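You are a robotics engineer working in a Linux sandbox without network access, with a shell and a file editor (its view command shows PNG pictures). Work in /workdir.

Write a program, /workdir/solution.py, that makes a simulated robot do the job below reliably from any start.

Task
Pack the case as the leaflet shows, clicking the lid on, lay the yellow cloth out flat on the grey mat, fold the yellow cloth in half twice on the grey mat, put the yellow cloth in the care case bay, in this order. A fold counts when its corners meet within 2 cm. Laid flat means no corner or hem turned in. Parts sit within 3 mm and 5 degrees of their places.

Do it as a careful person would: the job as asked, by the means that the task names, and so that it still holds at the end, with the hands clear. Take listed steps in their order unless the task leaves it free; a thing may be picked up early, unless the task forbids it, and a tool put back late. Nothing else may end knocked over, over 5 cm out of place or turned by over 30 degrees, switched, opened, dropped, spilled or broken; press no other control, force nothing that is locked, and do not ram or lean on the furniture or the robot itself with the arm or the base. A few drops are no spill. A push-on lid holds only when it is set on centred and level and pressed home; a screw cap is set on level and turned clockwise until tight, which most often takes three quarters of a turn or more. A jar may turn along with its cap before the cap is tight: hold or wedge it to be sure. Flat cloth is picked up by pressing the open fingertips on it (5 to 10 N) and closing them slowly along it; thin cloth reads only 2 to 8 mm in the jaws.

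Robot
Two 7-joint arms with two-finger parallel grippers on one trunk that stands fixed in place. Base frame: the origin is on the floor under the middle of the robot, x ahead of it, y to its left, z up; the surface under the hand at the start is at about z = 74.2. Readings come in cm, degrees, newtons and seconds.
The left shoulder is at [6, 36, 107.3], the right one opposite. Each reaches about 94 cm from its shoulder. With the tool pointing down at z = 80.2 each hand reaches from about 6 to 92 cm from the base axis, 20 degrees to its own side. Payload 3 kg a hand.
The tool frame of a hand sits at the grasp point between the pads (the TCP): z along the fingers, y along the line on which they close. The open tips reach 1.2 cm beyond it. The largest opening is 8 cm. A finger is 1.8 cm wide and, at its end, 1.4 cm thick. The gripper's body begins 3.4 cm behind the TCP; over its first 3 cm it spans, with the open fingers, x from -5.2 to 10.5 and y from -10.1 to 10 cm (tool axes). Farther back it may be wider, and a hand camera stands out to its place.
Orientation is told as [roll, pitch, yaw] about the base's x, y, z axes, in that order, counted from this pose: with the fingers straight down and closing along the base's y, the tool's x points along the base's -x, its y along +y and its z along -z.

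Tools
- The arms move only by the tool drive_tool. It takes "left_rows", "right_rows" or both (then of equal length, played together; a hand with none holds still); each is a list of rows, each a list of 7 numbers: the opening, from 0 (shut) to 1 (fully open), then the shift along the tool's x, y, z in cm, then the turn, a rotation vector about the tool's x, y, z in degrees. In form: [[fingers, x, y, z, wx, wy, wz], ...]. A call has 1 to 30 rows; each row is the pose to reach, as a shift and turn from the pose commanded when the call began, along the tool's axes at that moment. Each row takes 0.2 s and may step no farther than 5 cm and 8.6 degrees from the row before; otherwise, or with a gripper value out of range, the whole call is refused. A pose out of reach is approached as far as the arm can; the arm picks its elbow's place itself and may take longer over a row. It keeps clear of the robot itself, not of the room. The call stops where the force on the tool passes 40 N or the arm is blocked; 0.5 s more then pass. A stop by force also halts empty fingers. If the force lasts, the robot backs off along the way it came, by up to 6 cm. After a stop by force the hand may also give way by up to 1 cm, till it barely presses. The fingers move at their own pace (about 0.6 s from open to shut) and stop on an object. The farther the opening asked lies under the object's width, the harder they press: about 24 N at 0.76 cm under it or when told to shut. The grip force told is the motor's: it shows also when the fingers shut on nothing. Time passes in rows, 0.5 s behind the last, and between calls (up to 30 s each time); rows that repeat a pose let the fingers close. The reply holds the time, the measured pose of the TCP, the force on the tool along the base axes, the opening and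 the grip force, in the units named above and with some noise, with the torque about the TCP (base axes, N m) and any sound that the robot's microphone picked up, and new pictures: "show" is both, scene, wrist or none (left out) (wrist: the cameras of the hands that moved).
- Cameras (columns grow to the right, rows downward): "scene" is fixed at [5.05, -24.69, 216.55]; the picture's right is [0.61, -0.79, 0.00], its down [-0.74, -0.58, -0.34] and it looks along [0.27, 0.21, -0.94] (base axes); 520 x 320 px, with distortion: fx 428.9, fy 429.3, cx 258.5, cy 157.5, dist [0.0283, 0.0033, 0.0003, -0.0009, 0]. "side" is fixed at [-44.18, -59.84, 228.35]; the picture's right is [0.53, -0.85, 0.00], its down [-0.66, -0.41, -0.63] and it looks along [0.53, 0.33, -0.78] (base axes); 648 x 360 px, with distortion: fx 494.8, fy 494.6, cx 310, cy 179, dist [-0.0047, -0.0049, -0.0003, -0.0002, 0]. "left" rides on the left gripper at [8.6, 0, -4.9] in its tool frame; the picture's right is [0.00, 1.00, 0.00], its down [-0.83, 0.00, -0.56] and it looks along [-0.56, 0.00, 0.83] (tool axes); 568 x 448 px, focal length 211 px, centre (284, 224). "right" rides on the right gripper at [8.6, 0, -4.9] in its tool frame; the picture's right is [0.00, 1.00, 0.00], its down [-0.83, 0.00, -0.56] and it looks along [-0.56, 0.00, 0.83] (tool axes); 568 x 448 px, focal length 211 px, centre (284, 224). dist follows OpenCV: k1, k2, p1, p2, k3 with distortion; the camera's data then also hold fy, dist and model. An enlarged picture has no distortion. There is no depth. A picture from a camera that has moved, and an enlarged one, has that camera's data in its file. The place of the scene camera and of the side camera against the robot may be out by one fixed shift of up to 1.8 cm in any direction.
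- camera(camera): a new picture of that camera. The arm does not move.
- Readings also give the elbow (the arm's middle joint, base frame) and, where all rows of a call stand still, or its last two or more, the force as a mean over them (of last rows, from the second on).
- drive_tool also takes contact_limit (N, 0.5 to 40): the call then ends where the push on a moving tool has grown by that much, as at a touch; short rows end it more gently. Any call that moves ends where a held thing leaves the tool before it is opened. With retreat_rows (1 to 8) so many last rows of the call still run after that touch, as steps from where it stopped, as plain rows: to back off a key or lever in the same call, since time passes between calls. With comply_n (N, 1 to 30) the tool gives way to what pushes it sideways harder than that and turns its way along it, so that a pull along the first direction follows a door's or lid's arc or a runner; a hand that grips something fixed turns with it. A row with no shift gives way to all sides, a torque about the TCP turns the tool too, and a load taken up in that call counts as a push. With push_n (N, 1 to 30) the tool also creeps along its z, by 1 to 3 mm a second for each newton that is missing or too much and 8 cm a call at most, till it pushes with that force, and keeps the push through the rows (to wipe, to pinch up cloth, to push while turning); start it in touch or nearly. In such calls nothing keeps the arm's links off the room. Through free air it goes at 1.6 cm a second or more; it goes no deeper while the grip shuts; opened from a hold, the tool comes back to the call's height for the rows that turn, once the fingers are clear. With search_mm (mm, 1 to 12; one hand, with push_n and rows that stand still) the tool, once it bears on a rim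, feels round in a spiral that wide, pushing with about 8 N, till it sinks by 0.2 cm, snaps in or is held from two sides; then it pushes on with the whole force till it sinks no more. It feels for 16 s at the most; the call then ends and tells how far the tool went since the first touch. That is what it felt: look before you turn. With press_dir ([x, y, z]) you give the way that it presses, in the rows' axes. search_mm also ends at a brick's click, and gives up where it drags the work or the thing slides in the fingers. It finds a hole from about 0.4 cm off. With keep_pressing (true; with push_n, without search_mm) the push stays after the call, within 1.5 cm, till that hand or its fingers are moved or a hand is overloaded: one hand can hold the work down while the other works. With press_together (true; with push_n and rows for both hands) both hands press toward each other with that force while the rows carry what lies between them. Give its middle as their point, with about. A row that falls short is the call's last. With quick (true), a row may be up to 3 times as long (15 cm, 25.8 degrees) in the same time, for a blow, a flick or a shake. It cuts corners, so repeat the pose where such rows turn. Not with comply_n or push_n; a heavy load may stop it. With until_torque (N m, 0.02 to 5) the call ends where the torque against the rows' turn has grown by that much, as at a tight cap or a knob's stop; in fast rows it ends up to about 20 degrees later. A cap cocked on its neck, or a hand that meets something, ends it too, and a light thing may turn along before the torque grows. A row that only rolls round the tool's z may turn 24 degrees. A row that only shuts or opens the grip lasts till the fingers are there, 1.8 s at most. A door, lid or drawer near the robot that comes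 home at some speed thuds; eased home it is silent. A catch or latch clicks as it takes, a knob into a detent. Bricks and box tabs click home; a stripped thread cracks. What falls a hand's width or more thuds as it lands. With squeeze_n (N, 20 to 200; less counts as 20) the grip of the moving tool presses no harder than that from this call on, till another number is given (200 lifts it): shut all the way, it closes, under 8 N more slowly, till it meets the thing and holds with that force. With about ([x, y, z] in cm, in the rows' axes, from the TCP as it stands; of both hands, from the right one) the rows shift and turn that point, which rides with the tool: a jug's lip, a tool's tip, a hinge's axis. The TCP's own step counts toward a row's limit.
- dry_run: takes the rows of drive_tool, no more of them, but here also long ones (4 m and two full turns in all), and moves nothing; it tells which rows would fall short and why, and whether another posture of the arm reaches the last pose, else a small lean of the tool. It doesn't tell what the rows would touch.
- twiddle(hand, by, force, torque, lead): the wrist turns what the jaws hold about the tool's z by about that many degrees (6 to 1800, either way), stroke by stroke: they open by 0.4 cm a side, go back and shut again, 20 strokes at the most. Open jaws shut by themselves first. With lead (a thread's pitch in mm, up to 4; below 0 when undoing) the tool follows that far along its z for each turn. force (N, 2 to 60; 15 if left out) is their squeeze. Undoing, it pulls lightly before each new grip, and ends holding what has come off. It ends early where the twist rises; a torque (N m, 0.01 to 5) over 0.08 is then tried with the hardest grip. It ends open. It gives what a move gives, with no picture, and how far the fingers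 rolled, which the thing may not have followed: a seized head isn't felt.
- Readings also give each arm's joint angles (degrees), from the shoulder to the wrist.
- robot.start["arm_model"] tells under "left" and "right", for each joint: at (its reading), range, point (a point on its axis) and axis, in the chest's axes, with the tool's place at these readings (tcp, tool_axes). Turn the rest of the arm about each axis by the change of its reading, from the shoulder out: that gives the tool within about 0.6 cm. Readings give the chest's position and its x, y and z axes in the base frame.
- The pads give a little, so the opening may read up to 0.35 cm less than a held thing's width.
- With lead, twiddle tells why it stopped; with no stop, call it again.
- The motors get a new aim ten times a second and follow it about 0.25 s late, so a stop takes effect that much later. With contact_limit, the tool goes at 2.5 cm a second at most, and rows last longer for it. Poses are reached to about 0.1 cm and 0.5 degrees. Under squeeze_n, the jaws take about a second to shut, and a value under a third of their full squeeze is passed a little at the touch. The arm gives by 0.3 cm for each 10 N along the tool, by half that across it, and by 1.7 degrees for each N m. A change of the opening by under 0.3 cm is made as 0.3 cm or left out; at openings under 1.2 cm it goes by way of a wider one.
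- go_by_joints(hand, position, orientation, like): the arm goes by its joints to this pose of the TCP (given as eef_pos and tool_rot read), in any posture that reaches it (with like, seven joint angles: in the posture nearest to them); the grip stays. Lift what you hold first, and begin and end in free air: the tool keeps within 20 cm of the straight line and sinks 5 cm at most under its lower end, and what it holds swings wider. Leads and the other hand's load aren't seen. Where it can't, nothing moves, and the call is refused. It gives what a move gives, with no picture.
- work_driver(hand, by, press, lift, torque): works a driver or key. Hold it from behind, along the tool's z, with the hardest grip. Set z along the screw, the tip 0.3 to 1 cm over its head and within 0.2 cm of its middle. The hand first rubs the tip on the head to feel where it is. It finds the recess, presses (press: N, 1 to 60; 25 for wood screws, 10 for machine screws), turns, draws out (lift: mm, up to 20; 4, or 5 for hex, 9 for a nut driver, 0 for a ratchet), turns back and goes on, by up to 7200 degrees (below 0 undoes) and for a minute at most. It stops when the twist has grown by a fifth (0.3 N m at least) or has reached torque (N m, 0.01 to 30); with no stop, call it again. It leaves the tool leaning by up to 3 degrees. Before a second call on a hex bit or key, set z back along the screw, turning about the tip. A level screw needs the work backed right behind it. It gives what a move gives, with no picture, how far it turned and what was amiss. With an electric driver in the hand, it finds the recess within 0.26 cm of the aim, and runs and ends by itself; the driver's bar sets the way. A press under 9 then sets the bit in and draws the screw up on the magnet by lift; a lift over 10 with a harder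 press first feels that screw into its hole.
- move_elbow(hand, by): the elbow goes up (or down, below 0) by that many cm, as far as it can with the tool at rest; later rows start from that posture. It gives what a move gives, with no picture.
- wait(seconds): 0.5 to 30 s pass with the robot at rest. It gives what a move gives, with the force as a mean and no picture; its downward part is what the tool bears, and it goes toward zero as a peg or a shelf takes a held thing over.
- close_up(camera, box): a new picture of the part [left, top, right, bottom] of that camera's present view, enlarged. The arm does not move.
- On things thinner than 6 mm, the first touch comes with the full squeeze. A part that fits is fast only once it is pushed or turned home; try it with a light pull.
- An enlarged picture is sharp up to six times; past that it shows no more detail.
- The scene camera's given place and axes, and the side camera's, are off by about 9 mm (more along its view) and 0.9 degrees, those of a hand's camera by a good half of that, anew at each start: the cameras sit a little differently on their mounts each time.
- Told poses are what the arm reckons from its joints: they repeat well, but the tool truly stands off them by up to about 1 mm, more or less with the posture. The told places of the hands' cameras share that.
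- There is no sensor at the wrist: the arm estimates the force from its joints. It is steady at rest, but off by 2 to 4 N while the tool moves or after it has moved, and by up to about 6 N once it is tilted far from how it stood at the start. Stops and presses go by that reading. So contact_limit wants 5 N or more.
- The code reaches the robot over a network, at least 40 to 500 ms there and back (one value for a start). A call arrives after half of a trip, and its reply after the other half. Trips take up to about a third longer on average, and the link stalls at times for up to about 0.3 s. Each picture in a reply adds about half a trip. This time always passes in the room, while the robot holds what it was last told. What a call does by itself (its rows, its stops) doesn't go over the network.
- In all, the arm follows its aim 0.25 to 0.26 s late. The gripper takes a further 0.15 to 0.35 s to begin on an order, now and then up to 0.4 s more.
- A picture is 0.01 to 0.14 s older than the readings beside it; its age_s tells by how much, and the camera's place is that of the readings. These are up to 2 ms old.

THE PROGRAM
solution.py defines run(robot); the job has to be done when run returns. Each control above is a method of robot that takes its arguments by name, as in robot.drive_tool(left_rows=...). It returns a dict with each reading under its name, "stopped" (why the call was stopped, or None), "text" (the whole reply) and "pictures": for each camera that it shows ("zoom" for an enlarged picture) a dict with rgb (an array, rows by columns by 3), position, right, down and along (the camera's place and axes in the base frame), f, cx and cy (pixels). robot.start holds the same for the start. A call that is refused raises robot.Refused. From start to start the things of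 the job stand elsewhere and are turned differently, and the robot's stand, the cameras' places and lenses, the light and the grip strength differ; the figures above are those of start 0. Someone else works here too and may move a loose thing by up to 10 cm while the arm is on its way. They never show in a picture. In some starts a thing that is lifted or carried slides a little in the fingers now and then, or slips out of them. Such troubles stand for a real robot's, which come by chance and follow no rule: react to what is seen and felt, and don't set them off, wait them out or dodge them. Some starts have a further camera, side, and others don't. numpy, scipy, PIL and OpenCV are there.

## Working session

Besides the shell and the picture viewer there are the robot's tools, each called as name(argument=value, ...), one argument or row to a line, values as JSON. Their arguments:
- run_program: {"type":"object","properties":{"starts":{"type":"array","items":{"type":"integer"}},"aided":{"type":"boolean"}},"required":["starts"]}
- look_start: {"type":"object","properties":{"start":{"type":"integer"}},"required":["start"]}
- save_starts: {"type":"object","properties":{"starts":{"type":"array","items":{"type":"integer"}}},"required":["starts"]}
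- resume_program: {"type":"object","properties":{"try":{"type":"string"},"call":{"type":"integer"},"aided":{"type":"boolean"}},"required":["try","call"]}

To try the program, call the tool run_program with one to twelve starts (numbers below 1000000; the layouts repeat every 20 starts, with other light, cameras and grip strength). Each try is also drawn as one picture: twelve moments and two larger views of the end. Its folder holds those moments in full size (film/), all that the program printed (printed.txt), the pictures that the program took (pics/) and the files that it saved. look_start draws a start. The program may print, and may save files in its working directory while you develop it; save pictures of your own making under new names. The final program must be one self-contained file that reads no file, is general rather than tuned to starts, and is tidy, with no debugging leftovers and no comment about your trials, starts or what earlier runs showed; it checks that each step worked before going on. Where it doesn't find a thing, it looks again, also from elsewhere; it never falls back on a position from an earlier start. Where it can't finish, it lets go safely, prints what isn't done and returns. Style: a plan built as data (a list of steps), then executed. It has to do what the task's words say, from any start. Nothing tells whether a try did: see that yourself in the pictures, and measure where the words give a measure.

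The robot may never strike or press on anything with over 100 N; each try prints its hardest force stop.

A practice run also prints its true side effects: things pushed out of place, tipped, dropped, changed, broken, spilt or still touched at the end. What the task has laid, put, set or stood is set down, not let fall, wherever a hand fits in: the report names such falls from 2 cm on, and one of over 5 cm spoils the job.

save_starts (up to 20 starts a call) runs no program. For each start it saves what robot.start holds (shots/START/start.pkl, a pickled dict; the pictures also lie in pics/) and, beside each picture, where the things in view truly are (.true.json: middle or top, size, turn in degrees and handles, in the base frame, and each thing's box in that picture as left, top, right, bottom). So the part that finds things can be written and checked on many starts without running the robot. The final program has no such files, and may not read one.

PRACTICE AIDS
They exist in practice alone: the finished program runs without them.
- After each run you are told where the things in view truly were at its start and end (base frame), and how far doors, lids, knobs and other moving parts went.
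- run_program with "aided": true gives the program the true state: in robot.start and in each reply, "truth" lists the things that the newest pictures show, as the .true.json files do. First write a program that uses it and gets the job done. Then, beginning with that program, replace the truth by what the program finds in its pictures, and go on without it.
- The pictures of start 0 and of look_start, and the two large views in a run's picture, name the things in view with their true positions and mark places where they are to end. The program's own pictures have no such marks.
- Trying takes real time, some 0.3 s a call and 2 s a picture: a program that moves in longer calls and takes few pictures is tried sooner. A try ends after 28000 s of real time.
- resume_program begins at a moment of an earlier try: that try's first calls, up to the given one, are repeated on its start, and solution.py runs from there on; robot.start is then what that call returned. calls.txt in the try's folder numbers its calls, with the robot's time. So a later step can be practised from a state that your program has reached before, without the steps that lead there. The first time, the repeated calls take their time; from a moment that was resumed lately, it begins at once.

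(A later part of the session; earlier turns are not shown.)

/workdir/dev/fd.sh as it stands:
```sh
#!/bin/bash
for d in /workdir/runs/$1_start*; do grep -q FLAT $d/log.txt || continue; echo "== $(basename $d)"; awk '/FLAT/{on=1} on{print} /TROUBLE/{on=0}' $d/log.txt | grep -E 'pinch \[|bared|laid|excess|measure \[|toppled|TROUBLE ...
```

```bash
cd /workdir; dev/fd.sh 103 | cut -c1-1500; python3 dev/t_e.py
```

```text
== 103_start64
 pinch [left, 0.21, right, 0.23]| laid 2.8 {12:0.4,03:0.7}| measure 1.7 {12:0.4,03:0.7}| excess [0.84 0.19] 0.97| bared 0.00 0.00 1.7 {12:0.4,03:0.7}| bared 1.33 0.71 1.2 {12:0.3,03:0.6}| pinch [left, 0.48, right, 0.2]| laid 3.5 {01:2.5,02:3.0,12:0.6,03:0.7,13:2.3,23:2.9}| toppled 3.7 {01:3.2,02:3.6,12:0.4,03:0.8,13:3.1,23:3.5}| measure 1.9 {01:3.2,02:3.6,12:0.4,03:0.7,13:3.1,23:3.5}| excess [1.29 1.26] 0.88| TROUBLE fold the cloth in half again the corners of the cloth do not meet|
== 103_start66
 pinch [left, 0.21, right, 0.21]| laid 2.8 {01:0.6,23:0.6}| measure 1.2 {01:0.6,23:0.6}| excess [0.47 0.25] 0.99| bared 0.00 0.00 1.2 {01:0.6,23:0.6}| bared 1.33 0.69 1.2 {01:0.5,23:1.1}| pinch [left, 0.32, right, 0.21]| laid 3.8 {01:0.6,02:2.1,12:1.6}| toppled 3.8 {01:0.7,02:1.9,12:1.3}| measure 3.3 {01:0.5,02:1.9,12:1.5}| excess [0.53 0.61] 0.95| measure 3.3 {01:0.5,02:1.9,12:1.5}| excess [0.6 0.54] 0.95| pinch [right, 0.0]| measure 2.9 {01:0.6,02:1.8,12:1.4}| excess [0.27 0.83] 0.91| TROUBLE put the cloth in the bay the corners of the cloth do not meet|
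== 103_start71
 pinch [left, 0.22, right, 0.22]| laid 2.8 {12:0.7,03:0.8}| measure 0.8 {12:0.6,03:0.8}| excess [0.47 0.11] 0.99| bared 0.00 0.00 0.8 {12:0.6,03:0.8}| bared 1.33 0.98 1.3 {12:0.6,03:1.0}| pinch [left, 0.35, right, 0.38]| laid 2.9 {01:3.7,02:3.8,12:0.2,03:0.8,13:3.3,23:3.4}| toppled 2.6 {01:3.7,02:3.8,12:0.2,03:0.8,13:3.2,23:3.3}| measure 1.6 {01:3.6,02:3.8,12:0.3,03:0.8,13:3.1,23:3.3}| excess [1.86 0.29] 0.98| TROUBLE fold the cloth in half again the corners of the cloth do not meet|
== 103_start72
 pinch [left, 0.21, right, 0.21]| laid 2.7 {12:0.9,03:0.6}| measure 1.7 {12:0.9,03:0.6}| excess [0.78 0.26] 0.98| bared 0.00 0.00 1.7 {12:0.9,03:0.6}| bared 1.33 0.36 0.8 {12:0.4,03:0.9}| bared 0.72 0.44 0.9 {12:0.5,03:0.8}| bared 0.64 0.43 0.9 {12:0.5,03:0.8}| pinch [left, 0.32, right, 0.26]| laid 3.6 {01:3.6,02:3.8,12:0.6,03:1.4,13:2.5,23:2.6}| toppled 3.2 {01:3.8,02:3.9,12:0.7,03:1.4,13:2.7,23:2.7}| measure 1.8 {01:3.8,02:3.9,12:0.7,03:1.4,13:2.7,23:2.8}| excess [2.31 0.3 ] 0.97| TROUBLE fold the cloth in half again the corners of the cloth do not meet|
== 103_start77
 pinch [left, 0.22, right, 0.22]| laid 2.8 {12:0.6,03:0.7}| measure 1.2 {12:0.6,03:0.7}| excess [0.29 0.1 ] 0.99| bared 0.00 0.00 1.2 {12:0.6,03:0.7}| bared 1.33 1.04 1.2 {12:0.2,03:0.6}| pinch [left, 0.27, right, 0.22]| laid 3.1 {01:3.6,02:2.3,12:1.3,03:0.5,13:3.7,23:2.4}| toppled 2.8 {01:3.3,02:2.0,12:1.3,03:0.6,13:3.7,23:2.3}| measure 2.4 {01:3.3,02:2.0,12:1.3,03:0.7,13:3.5,23:2.2}| excess [0.67 1.41] 0.91| TROUBLE fold the cloth in half again the corners of the cloth do not meet|
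== 103_start85
 pinch [left, 0.23, right, 0.23]| laid 2.8 {12:1.2,03:0.8}| measure 1.8 {12:1.3,03:0.8}| excess [0.49 0.1 ] 0.98| bared 0.00 0.00 1.8 {12:1.3,03:0.8}| bared 1.33 0.74 1.8 {12:1.4,03:0.7}| pinch [left, 0.55, right, 0.2]| laid 3.7 {01:0.3,02:3.6,12:3.5,03:0.9,13:1.2,23:3.7}| toppled 3.4 {01:0.5,02:3.6,12:3.4,03:0.7,13:1.1,23:3.7}| measure 3.1 {01:0.5,02:3.6,12:3.4,03:0.8,13:1.2,23:3.6}| excess [0.24 0.31] 0.95| measure 3.1 {01:0.5,02:3.6,12:3.4,03:0.8,13:1.2,23:3.6}| excess [0.3 0.31] 0.95| pinch [right, 0.41]| towed 3.7 {01:0.4,02:3.6,12:3.4,03:0.8,13:1.1,23:4.0}| towed 4.3 {01:0.5,02:3.4,12:3.3,03:0.9,13:1.3,23:3.6}| towed 3.8 {01:0.7,02:0.7,12:0.4,03:0.4,13:1.1,23:1.0}| toppled 3.6 {01:0.7,02:0.7,12:0.3,03:0.5,13:1.2,23:1.1}| measure 3.3 {01:0.7,02:0.7,12:0.3,03:0.5,13:1.1,23:1.1}| excess [0.44 0.22] 0.95|
069_start12/ 1 len 29.0 e 13.17 11.64 w ['0.21', '0.21'] dz 0.13 0.14 near [ 2.2 -1.3] far [ 2.7 -0.6] top-bot [-29.2  -0.3] max 29.6
073_start9/l 1 len 28.5 e -0.06 -0.18 w ['0.37', '0.18'] dz 0.13 0.15 near [ 2.  -0.3] far [-1.8  0.2] 
076_start9/l 1 len 28.7 e -0.09 -0.34 w ['0.31', '0.23'] dz 0.10 0.11 near [ 1.9 -0.1] far [-1.9 -0. ] 
077_start9/l 1 len 28.9 e  0.11  0.20 w ['0.43', '0.23'] dz 0.11 0.10 near [ 1.8 -0.3] far [-1.7 -0.2] 
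078_start9/l 1 len 28.5 e -0.42 -0.36 w ['0.26', '0.24'] dz 0.13 0.13 near [ 1.8 -0.3] far [-2. -0.] 
078_start9/l 2 len 26.7 e -0.40 -0.47 w ['0.37', '0.34'] dz 0.11 0.10 near [ 0.7 -0.3] far [-1.  -0.1] top-bot [-1.  -0.8] max 3.2
083_start22/ 1 len 29.1 e -0.23 -0.55 w ['0.47', '0.0'] dz 0.15 0.14 near [2.1 0.9] far [-2.1  1.1] 
083_start22/ 2 len 27.4 e -0.26 -0.56 w ['0.47', '0.22'] dz 0.16 0.18 near [ 0.9 -0.8] far [-1.3 -1. ] top-bot [-0.8 -0.7] max 1.6
083_start23/ 1 len 28.9 e -0.99 -0.76 w ['0.1', '0.32'] dz 0.17 0.10 near [ 0.4 -0.3] far [-0.4 -2. ] 
083_start24/ 1 len 29.0 e -0.28 -0.66 w ['0.53', '0.16'] dz 0.12 0.12 near [ 1.7 -0.1] far [-2.  -0.5] top-bot [-1.  0.] max 2.3
083_start26/ 1 len 29.1 e -0.43 -0.52 w ['0.42', '0.32'] dz 0.14 0.26 near [ 1.8 -0.1] far [-2. -0.] top-bot [-0.8 -0.6] max 2.0
083_start30/ 1 len 29.0 e -0.30 -0.43 w ['0.48', '0.33'] dz 0.11 0.09 near [ 1.6 -0.1] far [-2.1 -0.1] top-bot [-0.8 -0. ] max 1.8
083_start31/ 1 len 29.0 e -0.30 -0.65 w ['0.24', '0.0'] dz 0.14 0.07 near [1.5 0.8] far [-2.3  2.1] 
083_start31/ 2 len 25.6 e -0.20 -1.08 w ['0.36', '0.0'] dz 0.13 0.12 near [-0.4 -1.3] far [-2.1  1.9] 
083_start34/ 1 len 29.1 e -0.46 -0.36 w ['0.31', '0.2'] dz 0.13 0.10 near [1.8 0.4] far [-2.3  0.1] top-bot [-1.1 -0.2] max 1.9
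083_start37/ 1 len 26.9 e 13.16  9.45 w ['0.0'] dz 0.20 0.11 near [-0.4 -0.3] far [ 1.  -1.1] 
083_start45/ 1 len 29.1 e -0.71 -0.79 w ['0.23', '0.0'] dz 0.12 0.09 near [1.4 1.3] far [-2.5  0.2] 
083_start45/ 2 len 26.6 e -0.60  0.42 w ['0.27', '0.2'] dz 0.17 0.12 near [2.4 1.4] far [-2.9  0.1] top-bot [-2.6  4.1] max 6.9
087_start22/ 1 len 29.1 e -0.01 -0.34 w ['0.34', '0.25'] dz 0.15 0.16 near [1.9 0.5] far [-1.9 -0.4] top-bot [-0.6 -0.2] max 1.2
098_start40/ 1 len 28.7 e  0.43 -0.22 w ['0.42', '0.19'] dz 0.18 0.18 near [1.8 0.1] far [-1.9  0.1] top-bot [-2.   0.2] max 4.4
098_start42/ 1 len 28.9 e  0.09 -0.20 w ['0.34', '0.17'] dz 0.11 0.13 near [2.1 0.1] far [-2.1  0.4] top-bot [-1.1  0.5] max 2.4
098_start43/ 1 len 28.9 e -0.42 -0.30 w ['0.27', '0.2'] dz 0.10 0.11 near [1.6 0.1] far [-2.2  0.1] 
098_start43/ 2 len 26.7 e -0.00 -0.08 w ['0.47', '0.2'] dz 0.30 0.06 near [ 1.1 -0.3] far [-0.9 -0. ] top-bot [-1.4 -0.4] max 2.3
098_start44/ 1 len 28.8 e  0.43 -0.39 w ['0.0', '0.16'] dz 0.16 0.11 near [ 0.2 -1.4] far [-1.3 -0.5] 
098_start44/ 2 len 27.3 e  1.26 -0.23 w ['0.27', '0.16'] dz 0.20 0.11 near [1.  0.1] far [-2.   0.8] 
098_start46/ 1 len 27.6 e  0.20  0.80 w ['0.3', '0.17'] dz 0.12 0.13 near [ 1.7 -0.3] far [-2.1  0.6] top-bot [-1.1  1. ] max 3.3
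098_start48/ 1 len 29.0 e -0.20 -0.71 w ['0.53', '0.0'] dz 0.12 0.11 near [1.8 1.2] far [-1.9  1.2] 
098_start48/ 2 len 27.1 e -0.28 -0.66 w ['0.59', '0.26'] dz 0.10 0.17 near [ 0.9 -0.1] far [-0.8 -0.9] top-bot [-0.6  0. ] max 1.2
098_start51/ 1 len 29.1 e -0.41 -0.62 w ['0.35', '0.0'] dz 0.27 0.12 near [1.5 0.9] far [-3.5  3.4] 
098_start51/ 2 len 24.7 e  0.29 -1.08 w ['0.29', '0.24'] dz 0.39 0.27 near [ 0.3 -2.1] far [-0.1 -0.6] 
098_start52/ 1 len 27.6 e -12.76 -10.49 w ['0.2', '0.25'] dz 0.13 0.13 near [-4.6 -0.6] far [-2.6  0.7] top-bot [-29.3  -1.1] max 29.5
098_start52/ 2 len 29.0 e -0.50 -0.89 w ['0.17', '0.17'] dz 0.30 0.11 near [ 1.5 -0.6] far [-2.1  1.2] 
098_start52/ 3 len 27.3 e -0.22 -1.58 w ['0.42', '0.2'] dz 0.11 0.17 near [1.2 0.5] far [-1.2 -0.2] top-bot [-1.2 -1.8] max 3.5
098_start57/ 1 len 26.3 e 12.38  9.50 w ['0.25', '0.24'] dz 0.15 0.11 near [0.4 0.5] far [ 3.3 -1.4] top-bot [-29.   -0.7] max 29.8
098_start57/ 2 len 28.6 e -0.11 -0.37 w ['0.39', '0.2'] dz 0.15 0.13 near [2.1 0.2] far [-1.8 -0.2] top-bot [-1.1 -0. ] max 2.6
098_start65/ 1 len 29.0 e -0.26 -1.04 w ['0.36', '0.16'] dz 0.23 0.13 near [ 1.6 -0.7] far [-2.   0.5] top-bot [-0.8 -2.6] max 3.1
098_start78/ 1 len 29.3 e -0.00 -0.55 w ['0.28', '0.18'] dz 0.13 0.12 near [1.8 0.1] far [-2.1 -0.1] 
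098_start78/ 2 len 25.6 e  0.48  0.21 w ['0.4', '0.4'] dz 0.13 0.17 near [ 0.8 -0.5] far [ 0.1 -1. ] top-bot [-1.2  1.4] max 2.9
103_start64/ 1 len 29.0 e -0.71 -0.85 w ['0.48', '0.2'] dz 0.14 0.02 near [ 2.9 -0.2] far [-2.4 -0.4] top-bot [2.1 1.5] max 3.0
103_start66/ 1 len 29.0 e -0.43 -0.64 w ['0.32', '0.21'] dz 0.16 0.02 near [ 1.8 -1.3] far [-3.6 -0. ] top-bot [-4.4 -0.1] max 9.6
103_start71/ 1 len 29.0 e -12.39 -12.35 w ['0.22', '0.22'] dz 0.14 0.13 near [-3.1 -0.1] far [-2.7  0.8] top-bot [-29.4  -0.4] max 29.7
103_start71/ 2 len 28.9 e -0.34 -0.78 w ['0.35', '0.38'] dz 0.08 0.03 near [3.2 0.2] far [-0.8 -0.4] top-bot [ 3.5 -0.1] max 3.8
103_start72/ 1 len 27.5 e 11.22 12.45 w ['0.21', '0.21'] dz 0.19 0.11 near [3.2 0.1] far [ 5.  -1.8] top-bot [-29.2   0.3] max 29.7
103_start72/ 2 len 28.8 e -0.75 -1.00 w ['0.32', '0.26'] dz 0.21 0.04 near [ 2.6 -0. ] far [-1.6 -0.2] top-bot [ 3.  -0.1] max 3.8
103_start77/ 1 len 28.5 e -0.26 -0.61 w ['0.27', '0.22'] dz 0.31 0.02 near [4.1 2.3] far [-2.  -0.3] top-bot [1.8 2.4] max 3.7
103_start85/ 1 len 28.8 e -0.21 -0.28 w ['0.55', '0.2'] dz 0.14 0.04 near [ 2.5 -0.6] far [-2.  -0.5] top-bot [-0.7  1.7] max 3.7
```

```bash
cd /workdir; for r in 083 098 103; do for d in runs/${r}_start*; do awk -v n=$(basename $d) '/DONE fold the cloth in half$/{on=1} on&&/pinched|hung|laid|toppled/{ $1="";$2=""; print n,$0} /toppled/{on=0} /TROUBLE/{on=0}' $d/log.txt | tail -4; done; done | cut -c1-200
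```

```text
083_start22   pinched [[38.2,0.5,0.4],[38.6,1.4,0.1],[63.5,1.4,0.1],[63.6,0.1,0.7]] 0.42 3.2 {01:1.0,23:1.4}
083_start22   hung [[35.4,1.5,4.4],[37.1,2.5,3.6],[38.1,3.1,3.4],[39.0,2.6,4.6]] 0.08 18.9 {01:2.1,02:3.3,12:1.2,03:3.8,13:2.1,23:1.6}
083_start22   laid [[42.6,1.8,0.7],[42.4,2.3,0.2],[42.6,2.9,0.2],[43.9,2.6,0.1]] 0.23 3.2 {01:0.7,02:1.2,12:0.6,03:1.6,13:1.5,23:1.3}
083_start22   toppled [[44.2,1.9,0.7],[43.9,2.2,0.3],[44.0,2.8,0.2],[45.1,2.6,0.1]] 0.24 3.5 {01:0.6,02:1.0,12:0.6,03:1.3,13:1.3,23:1.1}
083_start23   pinched [[75.3,9.2,0.1],[47.1,10.9,0.6],[46.8,11.1,0.8],[74.8,9.0,0.2]] 0.48 2.4 {12:0.4,03:0.5}
083_start24   pinched [[63.3,-4.4,0.7],[63.7,-3.7,0.8],[38.2,-3.0,0.1],[38.1,-4.7,0.7]] 0.45 2.6 {01:0.8,23:1.8}
083_start24   hung [[39.3,-2.8,4.3],[39.6,-2.5,3.8],[37.0,-2.5,3.7],[36.6,-3.6,4.4]] 0.1 18.6 {01:0.7,02:2.4,12:2.6,03:2.8,13:3.3,23:1.4}
083_start24   laid [[44.7,-2.0,0.1],[42.8,-2.1,0.1],[42.5,-1.4,0.1],[42.9,-2.6,0.8]] 0.25 3.3 {01:1.9,02:2.3,12:0.8,03:2.0,13:0.9,23:1.4}
083_start24   toppled [[45.3,-1.9,0.1],[44.1,-1.8,0.1],[43.9,-1.2,0.1],[44.3,-2.4,0.9]] 0.24 3.0 {01:1.2,02:1.6,12:0.6,03:1.4,13:1.0,23:1.5}
083_start26   pinched [[43.1,11.8,0.3],[68.5,11.6,0.2],[68.7,11.8,0.4],[43.4,10.6,0.2]] 0.45 3.0 {12:0.3,03:1.2}
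083_start26   hung [[41.8,13.7,3.6],[43.8,13.3,3.8],[44.1,13.5,3.9],[41.6,12.4,4.3]] 0.08 18.7 {01:2.0,02:2.3,12:0.4,03:1.5,13:2.4,23:2.8}
083_start26   laid [[47.0,13.6,0.3],[47.5,13.1,0.1],[48.4,13.8,0.1],[47.3,12.2,0.4]] 0.24 3.1 {01:0.7,02:1.4,12:1.1,03:1.4,13:1.0,23:2.0}
083_start26   toppled [[48.7,13.8,0.4],[49.0,13.4,0.1],[49.6,13.9,0.1],[49.0,12.4,0.5]] 0.25 2.7 {01:0.6,02:1.0,12:0.8,03:1.4,13:1.1,23:1.7}
083_start30   pinched [[42.8,11.4,0.1],[43.2,10.3,1.0],[68.3,11.0,0.7],[68.3,11.6,0.9]] 0.46 3.1 {01:1.5,23:0.6}
083_start30   hung [[41.8,13.6,3.8],[40.6,12.5,5.0],[44.0,13.0,4.8],[44.6,13.2,4.3]] 0.07 19.1 {01:2.0,02:2.5,12:3.4,03:2.9,13:4.1,23:0.8}
083_start30   laid [[47.2,13.8,0.1],[47.9,13.0,1.3],[49.0,13.5,0.1],[47.7,13.4,0.1]] 0.24 3.3 {01:1.6,02:1.8,12:1.7,03:0.6,13:1.3,23:1.3}
083_start30   toppled [[48.7,13.9,0.2],[49.5,13.1,1.4],[50.0,13.6,0.1],[49.1,13.6,0.1]] 0.25 3.0 {01:1.6,02:1.3,12:1.5,03:0.5,13:1.4,23:0.9}
083_start31   pinched [[33.2,-7.9,0.1],[58.1,-6.9,0.2],[58.7,-6.4,0.1],[33.3,-8.1,0.1]] 0.48 2.6 {12:0.8,03:0.2}
083_start31   pinched [[32.9,-9.5,0.2],[57.0,-6.0,0.2],[56.4,-4.5,0.4],[32.9,-9.5,0.1]] 0.47 3.0 {12:1.6,03:0.1}
083_start31   TROUBLE fold the cloth in half again the strip could not be pinched
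083_start34   pinched [[48.1,6.7,0.1],[73.6,6.2,0.2],[73.3,5.8,0.1],[48.6,6.7,0.1]] 0.46 3.0 {12:0.5,03:0.5}
083_start34   hung [[45.0,6.9,3.8],[48.3,8.2,4.4],[46.9,8.1,4.1],[45.5,8.4,3.8]] 0.08 18.7 {01:3.6,02:2.3,12:1.4,03:1.6,13:2.9,23:1.5}
083_start34   laid [[50.3,8.0,0.1],[52.0,8.8,0.1],[51.2,8.1,0.1],[50.8,8.4,0.1]] 0.23 3.4 {01:1.9,02:0.9,12:1.1,03:0.6,13:1.3,23:0.5}
083_start34   toppled [[51.8,8.6,0.2],[52.8,8.9,0.1],[52.2,8.3,0.1],[52.0,8.6,0.1]] 0.25 2.8 {01:1.0,02:0.5,12:0.8,03:0.2,13:0.9,23:0.4}
083_start45   pinched [[50.3,9.0,1.3],[71.8,4.6,0.1],[71.2,6.8,0.3],[50.2,8.8,0.6]] 0.41 3.6 {12:2.3,03:0.7}
083_start45   hung [[43.0,9.7,6.1],[46.2,5.6,6.2],[46.5,8.9,5.8],[44.3,9.2,5.7]] 0.11 19.3 {01:5.2,02:3.6,12:3.3,03:1.4,13:4.1,23:2.2}
083_start45   laid [[53.0,11.4,0.7],[56.6,5.5,0.1],[55.0,8.6,0.1],[53.4,11.0,0.5]] 0.25 3.7 {02:3.5,12:3.5,03:0.6,23:2.9}
083_start45   toppled [[53.4,10.7,0.6],[56.6,5.4,0.1],[54.9,8.4,0.1],[53.9,10.4,0.4]] 0.26 3.5 {02:2.8,12:3.4,03:0.6,13:5.7,23:2.3}
098_start40   pinched [[37.4,5.1,0.1],[38.0,4.6,0.2],[62.7,6.0,0.8],[62.5,6.4,0.9]] 0.43 3.2 {01:0.8,23:0.5}
098_start40   hung [[37.2,9.5,3.2],[37.3,8.4,4.4],[40.0,9.2,4.8],[39.4,9.2,3.8]] 0.1 19.1 {01:1.6,02:3.2,12:2.8,03:2.3,13:2.3,23:1.2}
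098_start40   laid [[41.6,9.9,0.1],[42.3,9.3,0.2],[46.0,10.2,0.1],[42.0,8.6,0.1]] 0.24 3.7 {01:0.9,02:4.4,12:3.8,03:1.4,13:0.8,23:4.3}
098_start40   toppled [[43.2,9.5,0.3],[43.9,8.9,0.4],[46.0,10.2,0.1],[43.4,8.7,0.1]] 0.25 3.4 {01:0.9,02:2.9,12:2.5,03:0.8,13:0.6,23:3.0}
098_start42   pinched [[38.0,0.5,0.1],[38.9,0.4,0.4],[63.4,1.8,0.8],[62.9,1.8,0.6]] 0.44 3.3 {01:1.0,23:0.5}
098_start42   hung [[36.9,4.7,3.9],[36.6,4.1,4.8],[39.8,4.3,4.2],[39.2,4.1,4.2]] 0.11 19.1 {01:1.1,02:2.9,12:3.3,03:2.4,13:2.7,23:0.6}
098_start42   laid [[42.5,5.3,0.1],[43.0,4.9,0.7],[44.9,5.2,0.1],[42.9,4.0,0.1]] 0.26 3.6 {01:0.9,02:2.4,12:2.0,03:1.4,13:1.1,23:2.3}
098_start42   toppled [[43.8,5.3,0.2],[44.4,5.0,0.8],[45.1,5.3,0.1],[44.0,4.2,0.1]] 0.24 3.4 {01:0.9,02:1.3,12:1.0,03:1.1,13:1.1,23:1.6}
098_start43   pinched [[72.9,11.6,0.5],[48.2,9.7,0.2],[47.9,10.7,0.1],[72.6,11.8,0.1]] 0.45 3.7 {12:1.0,03:0.5}
098_start43   hung [[47.7,14.5,4.7],[45.3,12.2,4.5],[44.3,14.1,3.9],[46.5,15.6,4.7]] 0.11 19.4 {01:3.3,02:3.5,12:2.2,03:1.6,13:3.6,23:2.8}
098_start43   laid [[52.2,14.2,0.1],[50.2,13.3,0.2],[50.1,14.9,0.6],[51.0,14.8,0.5]] 0.24 4.0 {01:2.2,02:2.3,12:1.7,03:1.4,13:1.7,23:0.9}
098_start43   toppled [[53.3,14.1,0.1],[51.9,13.5,0.3],[51.9,15.0,0.7],[52.3,14.8,0.6]] 0.24 4.1 {01:1.5,02:1.8,12:1.6,03:1.3,13:1.4,23:0.5}
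098_start44   pinched [[63.7,-4.1,0.5],[63.1,-3.8,0.5],[35.5,-7.6,0.2],[37.1,-7.2,0.4]] 0.47 3.2 {01:0.7,23:1.7}
098_start44   pinched [[61.9,-3.0,0.2],[60.9,-3.0,0.2],[36.3,-7.3,0.3],[38.3,-6.9,0.4]] 0.43 3.9 {01:1.0,23:2.0}
098_start44   TROUBLE fold the cloth in half again the strip could not be pinched
098_start46   pinched [[43.2,10.7,0.1],[43.7,9.7,0.2],[67.9,11.8,1.9],[66.5,10.7,1.1]] 0.45 3.1 {01:1.1,23:2.0}
098_start46   hung [[41.8,15.8,3.9],[42.3,13.2,5.2],[45.1,14.2,4.4],[44.6,13.8,5.3]] 0.12 19.0 {01:2.9,02:3.7,12:3.1,03:3.7,13:2.4,23:1.1}
098_start46   laid [[47.4,15.8,0.1],[48.8,13.4,0.5],[49.1,14.1,0.1],[49.2,13.1,0.3]] 0.24 3.4 {01:2.8,02:2.4,12:0.9,03:3.3,13:0.5,23:1.0}
098_start46   toppled [[48.7,15.5,0.1],[50.1,13.6,0.7],[49.7,14.5,0.1],[50.4,13.4,0.2]] 0.25 3.2 {01:2.4,02:1.4,12:1.2,03:2.7,13:0.6,23:1.3}
098_start48   pinched [[33.4,-3.6,0.2],[33.9,-3.7,0.1],[58.8,-3.9,0.1],[59.1,-4.7,0.3]] 0.46 3.0 {01:0.5,23:0.9}
098_start48   hung [[34.5,-0.1,4.2],[34.6,-0.5,4.0],[35.9,0.3,3.9],[37.8,0.0,4.4]] 0.07 18.9 {01:0.5,02:1.5,12:1.5,03:3.3,13:3.3,23:2.0}
098_start48   laid [[40.6,0.2,0.4],[40.6,-0.1,0.3],[40.8,0.1,0.2],[41.7,0.0,0.1]] 0.24 3.3 {01:0.3,02:0.3,12:0.3,03:1.2,13:1.1,23:0.9}
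098_start48   toppled [[42.1,0.4,0.4],[42.2,0.1,0.3],[42.3,0.5,0.2],[43.1,0.3,0.1]] 0.25 3.0 {01:0.3,02:0.3,12:0.4,03:1.0,13:0.9,23:0.8}
098_start51   pinched [[57.2,-4.8,0.1],[56.4,-5.6,0.7],[32.5,-7.7,0.1],[32.9,-7.9,0.1]] 0.48 2.7 {01:1.3,23:0.4}
098_start51   pinched [[58.0,-5.7,0.1],[56.7,-7.4,0.7],[32.8,-10.2,0.1],[33.4,-9.8,0.1]] 0.44 3.7 {01:2.2,23:0.7}
098_start51   TROUBLE fold the cloth in half again the strip could not be pinched
098_start52   pinched [[43.3,-10.3,0.4],[68.2,-9.2,0.2],[68.1,-7.3,0.2],[43.5,-10.2,0.4]] 0.44 3.4 {12:1.9,03:0.2}
098_start52   hung [[41.3,-7.7,4.6],[42.2,-6.4,4.8],[42.1,-4.0,3.8],[40.4,-6.1,4.1]] 0.12 19.0 {01:1.6,02:3.9,12:2.6,03:1.9,13:2.0,23:2.7}
098_start52   laid [[47.4,-7.7,0.4],[49.5,-4.9,0.2],[47.6,-4.6,0.1],[47.3,-5.5,0.6]] 0.23 4.6 {01:3.5,02:3.1,12:1.9,03:2.2,13:2.3,23:1.1}
098_start52   toppled [[49.1,-7.7,0.5],[50.6,-4.4,0.2],[49.1,-4.1,0.1],[49.1,-5.5,0.8]] 0.24 4.7 {01:3.6,02:3.6,12:1.5,03:2.2,13:2.0,23:1.6}
098_start57   pinched [[48.7,-9.1,0.1],[49.0,-9.3,0.2],[74.0,-8.7,0.3],[73.3,-8.8,0.1]] 0.45 3.1 {01:0.4,23:0.7}
098_start57   hung [[45.0,-5.9,3.8],[45.5,-5.6,4.9],[46.5,-5.4,4.1],[46.5,-5.6,4.0]] 0.09 19.0 {01:1.2,02:1.6,12:1.3,03:1.5,13:1.3,23:0.2}
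098_start57   laid [[50.5,-5.5,0.1],[51.3,-5.1,0.1],[53.0,-4.8,0.1],[51.0,-5.7,0.1]] 0.26 3.3 {01:0.9,02:2.6,12:1.7,03:0.5,13:0.7,23:2.2}
098_start57   toppled [[51.8,-5.8,0.4],[52.6,-5.4,0.3],[53.6,-5.0,0.1],[51.9,-6.0,0.3]] 0.25 3.4 {01:0.9,02:2.0,12:1.1,03:0.2,13:0.9,23:2.0}
098_start65   pinched [[73.5,7.3,0.1],[48.3,4.6,0.1],[47.9,4.7,0.1],[73.4,6.5,0.2]] 0.44 3.2 {12:0.4,03:0.8}
098_start65   hung [[45.7,10.5,3.6],[45.2,7.5,4.2],[43.5,6.7,4.6],[45.7,9.8,4.4]] 0.11 19.1 {01:3.1,02:4.5,12:1.9,03:1.1,13:2.4,23:3.8}
098_start65   laid [[50.5,10.2,0.2],[50.5,7.7,0.2],[50.2,7.8,0.2],[51.8,10.4,0.2]] 0.25 3.5 {01:2.5,02:2.4,12:0.3,03:1.3,13:3.0,23:3.1}
098_start65   toppled [[51.8,10.2,0.3],[52.1,7.8,0.2],[51.9,7.9,0.3],[52.8,10.3,0.3]] 0.26 3.3 {01:2.4,02:2.3,12:0.2,03:1.0,13:2.6,23:2.6}
098_start78   pinched [[53.0,5.1,0.1],[53.4,4.3,0.2],[78.4,4.8,0.3],[77.8,6.2,0.9]] 0.41 4.1 {01:0.9,23:1.6}
098_start78   hung [[45.1,9.5,3.7],[45.2,9.2,4.7],[47.4,7.6,4.2],[47.7,8.8,4.7]] 0.08 19.1 {01:1.0,02:3.0,12:2.8,03:2.9,13:2.5,23:1.3}
098_start78   laid [[50.1,8.9,0.1],[50.9,8.6,0.3],[52.5,7.2,0.1],[51.0,7.4,0.0]] 0.23 3.9 {01:0.9,02:2.9,12:2.1,03:1.8,13:1.2,23:1.5}
098_start78   toppled [[51.4,8.9,0.2],[52.1,8.6,0.3],[52.8,7.2,0.1],[51.7,7.2,0.1]] 0.25 3.3 {01:0.8,02:2.2,12:1.6,03:1.7,13:1.5,23:1.1}
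103_start64   pinched [[39.3,-4.0,0.6],[63.1,-4.5,0.2],[62.9,-4.1,0.1],[39.6,-3.7,0.1]] 0.43 3.1 {12:0.5,03:0.7}
103_start64   hung [[32.4,0.3,5.1],[34.9,-2.2,1.9],[34.9,-1.8,1.9],[33.0,0.2,4.9]] 0.08 18.0 {01:4.8,02:4.6,12:0.4,03:0.6,13:4.3,23:4.1}
103_start64   laid [[43.9,-0.1,0.9],[42.0,-1.5,0.1],[41.4,-1.6,0.1],[43.8,0.0,0.2]] 0.24 3.5 {01:2.5,02:3.0,12:0.6,03:0.7,13:2.3,23:2.9}
103_start64   toppled [[46.5,0.3,0.9],[44.0,-1.6,0.1],[43.6,-1.7,0.1],[46.5,0.3,0.1]] 0.26 3.7 {01:3.2,02:3.6,12:0.4,03:0.8,13:3.1,23:3.5}
103_start66   pinched [[43.4,9.4,1.0],[43.7,10.3,0.8],[68.7,11.6,0.1],[65.6,11.5,0.3]] 0.42 3.4 {01:1.0,23:3.1}
103_start66   hung [[36.9,13.7,3.7],[37.6,13.8,3.1],[39.5,16.1,2.6],[42.1,13.7,8.1]] 0.11 18.1 {01:0.9,02:3.7,12:3.0}
103_start66   laid [[47.7,13.4,0.8],[47.4,13.8,0.4],[47.4,15.4,0.1],[56.4,12.1,0.1]] 0.24 3.8 {01:0.6,02:2.1,12:1.6}
103_start66   toppled [[50.2,14.8,0.8],[49.8,15.2,0.4],[49.7,16.5,0.1],[57.1,12.3,0.1]] 0.25 3.8 {01:0.7,02:1.9,12:1.3}
103_start71   pinched [[59.4,-8.1,0.1],[34.8,-8.5,0.6],[34.8,-8.4,0.7],[60.0,-9.2,0.5]] 0.44 3.0 {12:0.1,03:1.3}
103_start71   hung [[34.3,-4.3,0.7],[32.6,-4.9,4.9],[32.6,-4.4,5.2],[35.0,-4.7,1.2]] 0.06 17.7 {01:4.6,02:4.8,12:0.6,03:0.9,13:4.4,23:4.7}
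103_start71   laid [[37.7,-3.9,0.6],[41.4,-4.3,0.8],[41.5,-4.1,0.9],[38.2,-4.2,0.1]] 0.26 2.9 {01:3.7,02:3.8,12:0.2,03:0.8,13:3.3,23:3.4}
103_start71   toppled [[40.2,-2.5,0.6],[43.8,-3.3,0.8],[43.9,-3.1,0.9],[40.7,-2.8,0.1]] 0.29 2.6 {01:3.7,02:3.8,12:0.2,03:0.8,13:3.2,23:3.3}
103_start72   pinched [[68.9,-8.7,0.1],[44.4,-8.6,0.5],[44.2,-8.3,0.7],[68.7,-9.5,0.6]] 0.44 3.4 {12:0.4,03:1.0}
103_start72   hung [[38.6,-4.6,1.0],[37.6,-5.0,4.9],[36.5,-5.0,5.3],[39.5,-4.6,2.2]] 0.07 18.2 {01:4.0,02:4.8,12:1.2,03:1.5,13:3.3,23:4.3}
103_start72   laid [[45.9,-4.9,0.2],[49.4,-5.1,1.0],[49.6,-4.5,1.1],[47.2,-4.5,0.1]] 0.26 3.6 {01:3.6,02:3.8,12:0.6,03:1.4,13:2.5,23:2.6}
103_start72   toppled [[48.0,-5.2,0.4],[51.7,-5.4,1.0],[51.8,-4.7,1.2],[49.3,-4.7,0.1]] 0.27 3.2 {01:3.8,02:3.9,12:0.7,03:1.4,13:2.7,23:2.7}
103_start77   pinched [[50.6,-6.3,0.2],[72.9,-9.0,0.4],[73.3,-9.2,0.5],[50.8,-6.4,0.6]] 0.42 3.6 {12:0.5,03:0.5}
103_start77   hung [[42.8,-2.4,5.8],[45.2,-5.5,3.3],[45.8,-4.7,3.6],[42.4,-2.6,6.1]] 0.09 17.9 {01:4.6,02:4.4,12:1.0,03:0.5,13:4.9,23:4.7}
103_start77   laid [[54.8,-2.1,0.2],[52.7,-5.0,0.1],[53.7,-4.1,0.1],[55.1,-2.2,0.6]] 0.24 3.1 {01:3.6,02:2.3,12:1.3,03:0.5,13:3.7,23:2.4}
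103_start77   toppled [[56.9,-2.4,0.2],[54.8,-5.0,0.1],[55.8,-4.1,0.1],[57.3,-2.4,0.7]] 0.25 2.8 {01:3.3,02:2.0,12:1.3,03:0.6,13:3.7,23:2.3}
103_start85   pinched [[49.1,5.7,0.3],[73.5,5.8,0.4],[73.3,5.7,1.9],[49.2,5.5,0.6]] 0.43 3.4 {12:1.5,03:0.4}
103_start85   hung [[43.3,9.0,3.3],[44.6,9.7,2.9],[46.5,8.5,3.7],[42.6,9.0,4.2]] 0.1 18.5 {01:1.5,02:3.3,12:2.4,03:1.1,13:2.5,23:4.0}
103_start85   laid [[53.4,9.4,0.4],[53.4,9.3,0.1],[55.1,6.2,0.1],[53.7,9.5,1.2]] 0.23 3.7 {01:0.3,02:3.6,12:3.5,03:0.9,13:1.2,23:3.7}
103_start85   toppled [[55.8,9.3,0.6],[55.9,9.2,0.1],[57.5,6.2,0.1],[56.1,9.4,1.2]] 0.24 3.4 {01:0.5,02:3.6,12:3.4,03:0.7,13:1.1,23:3.7}
```

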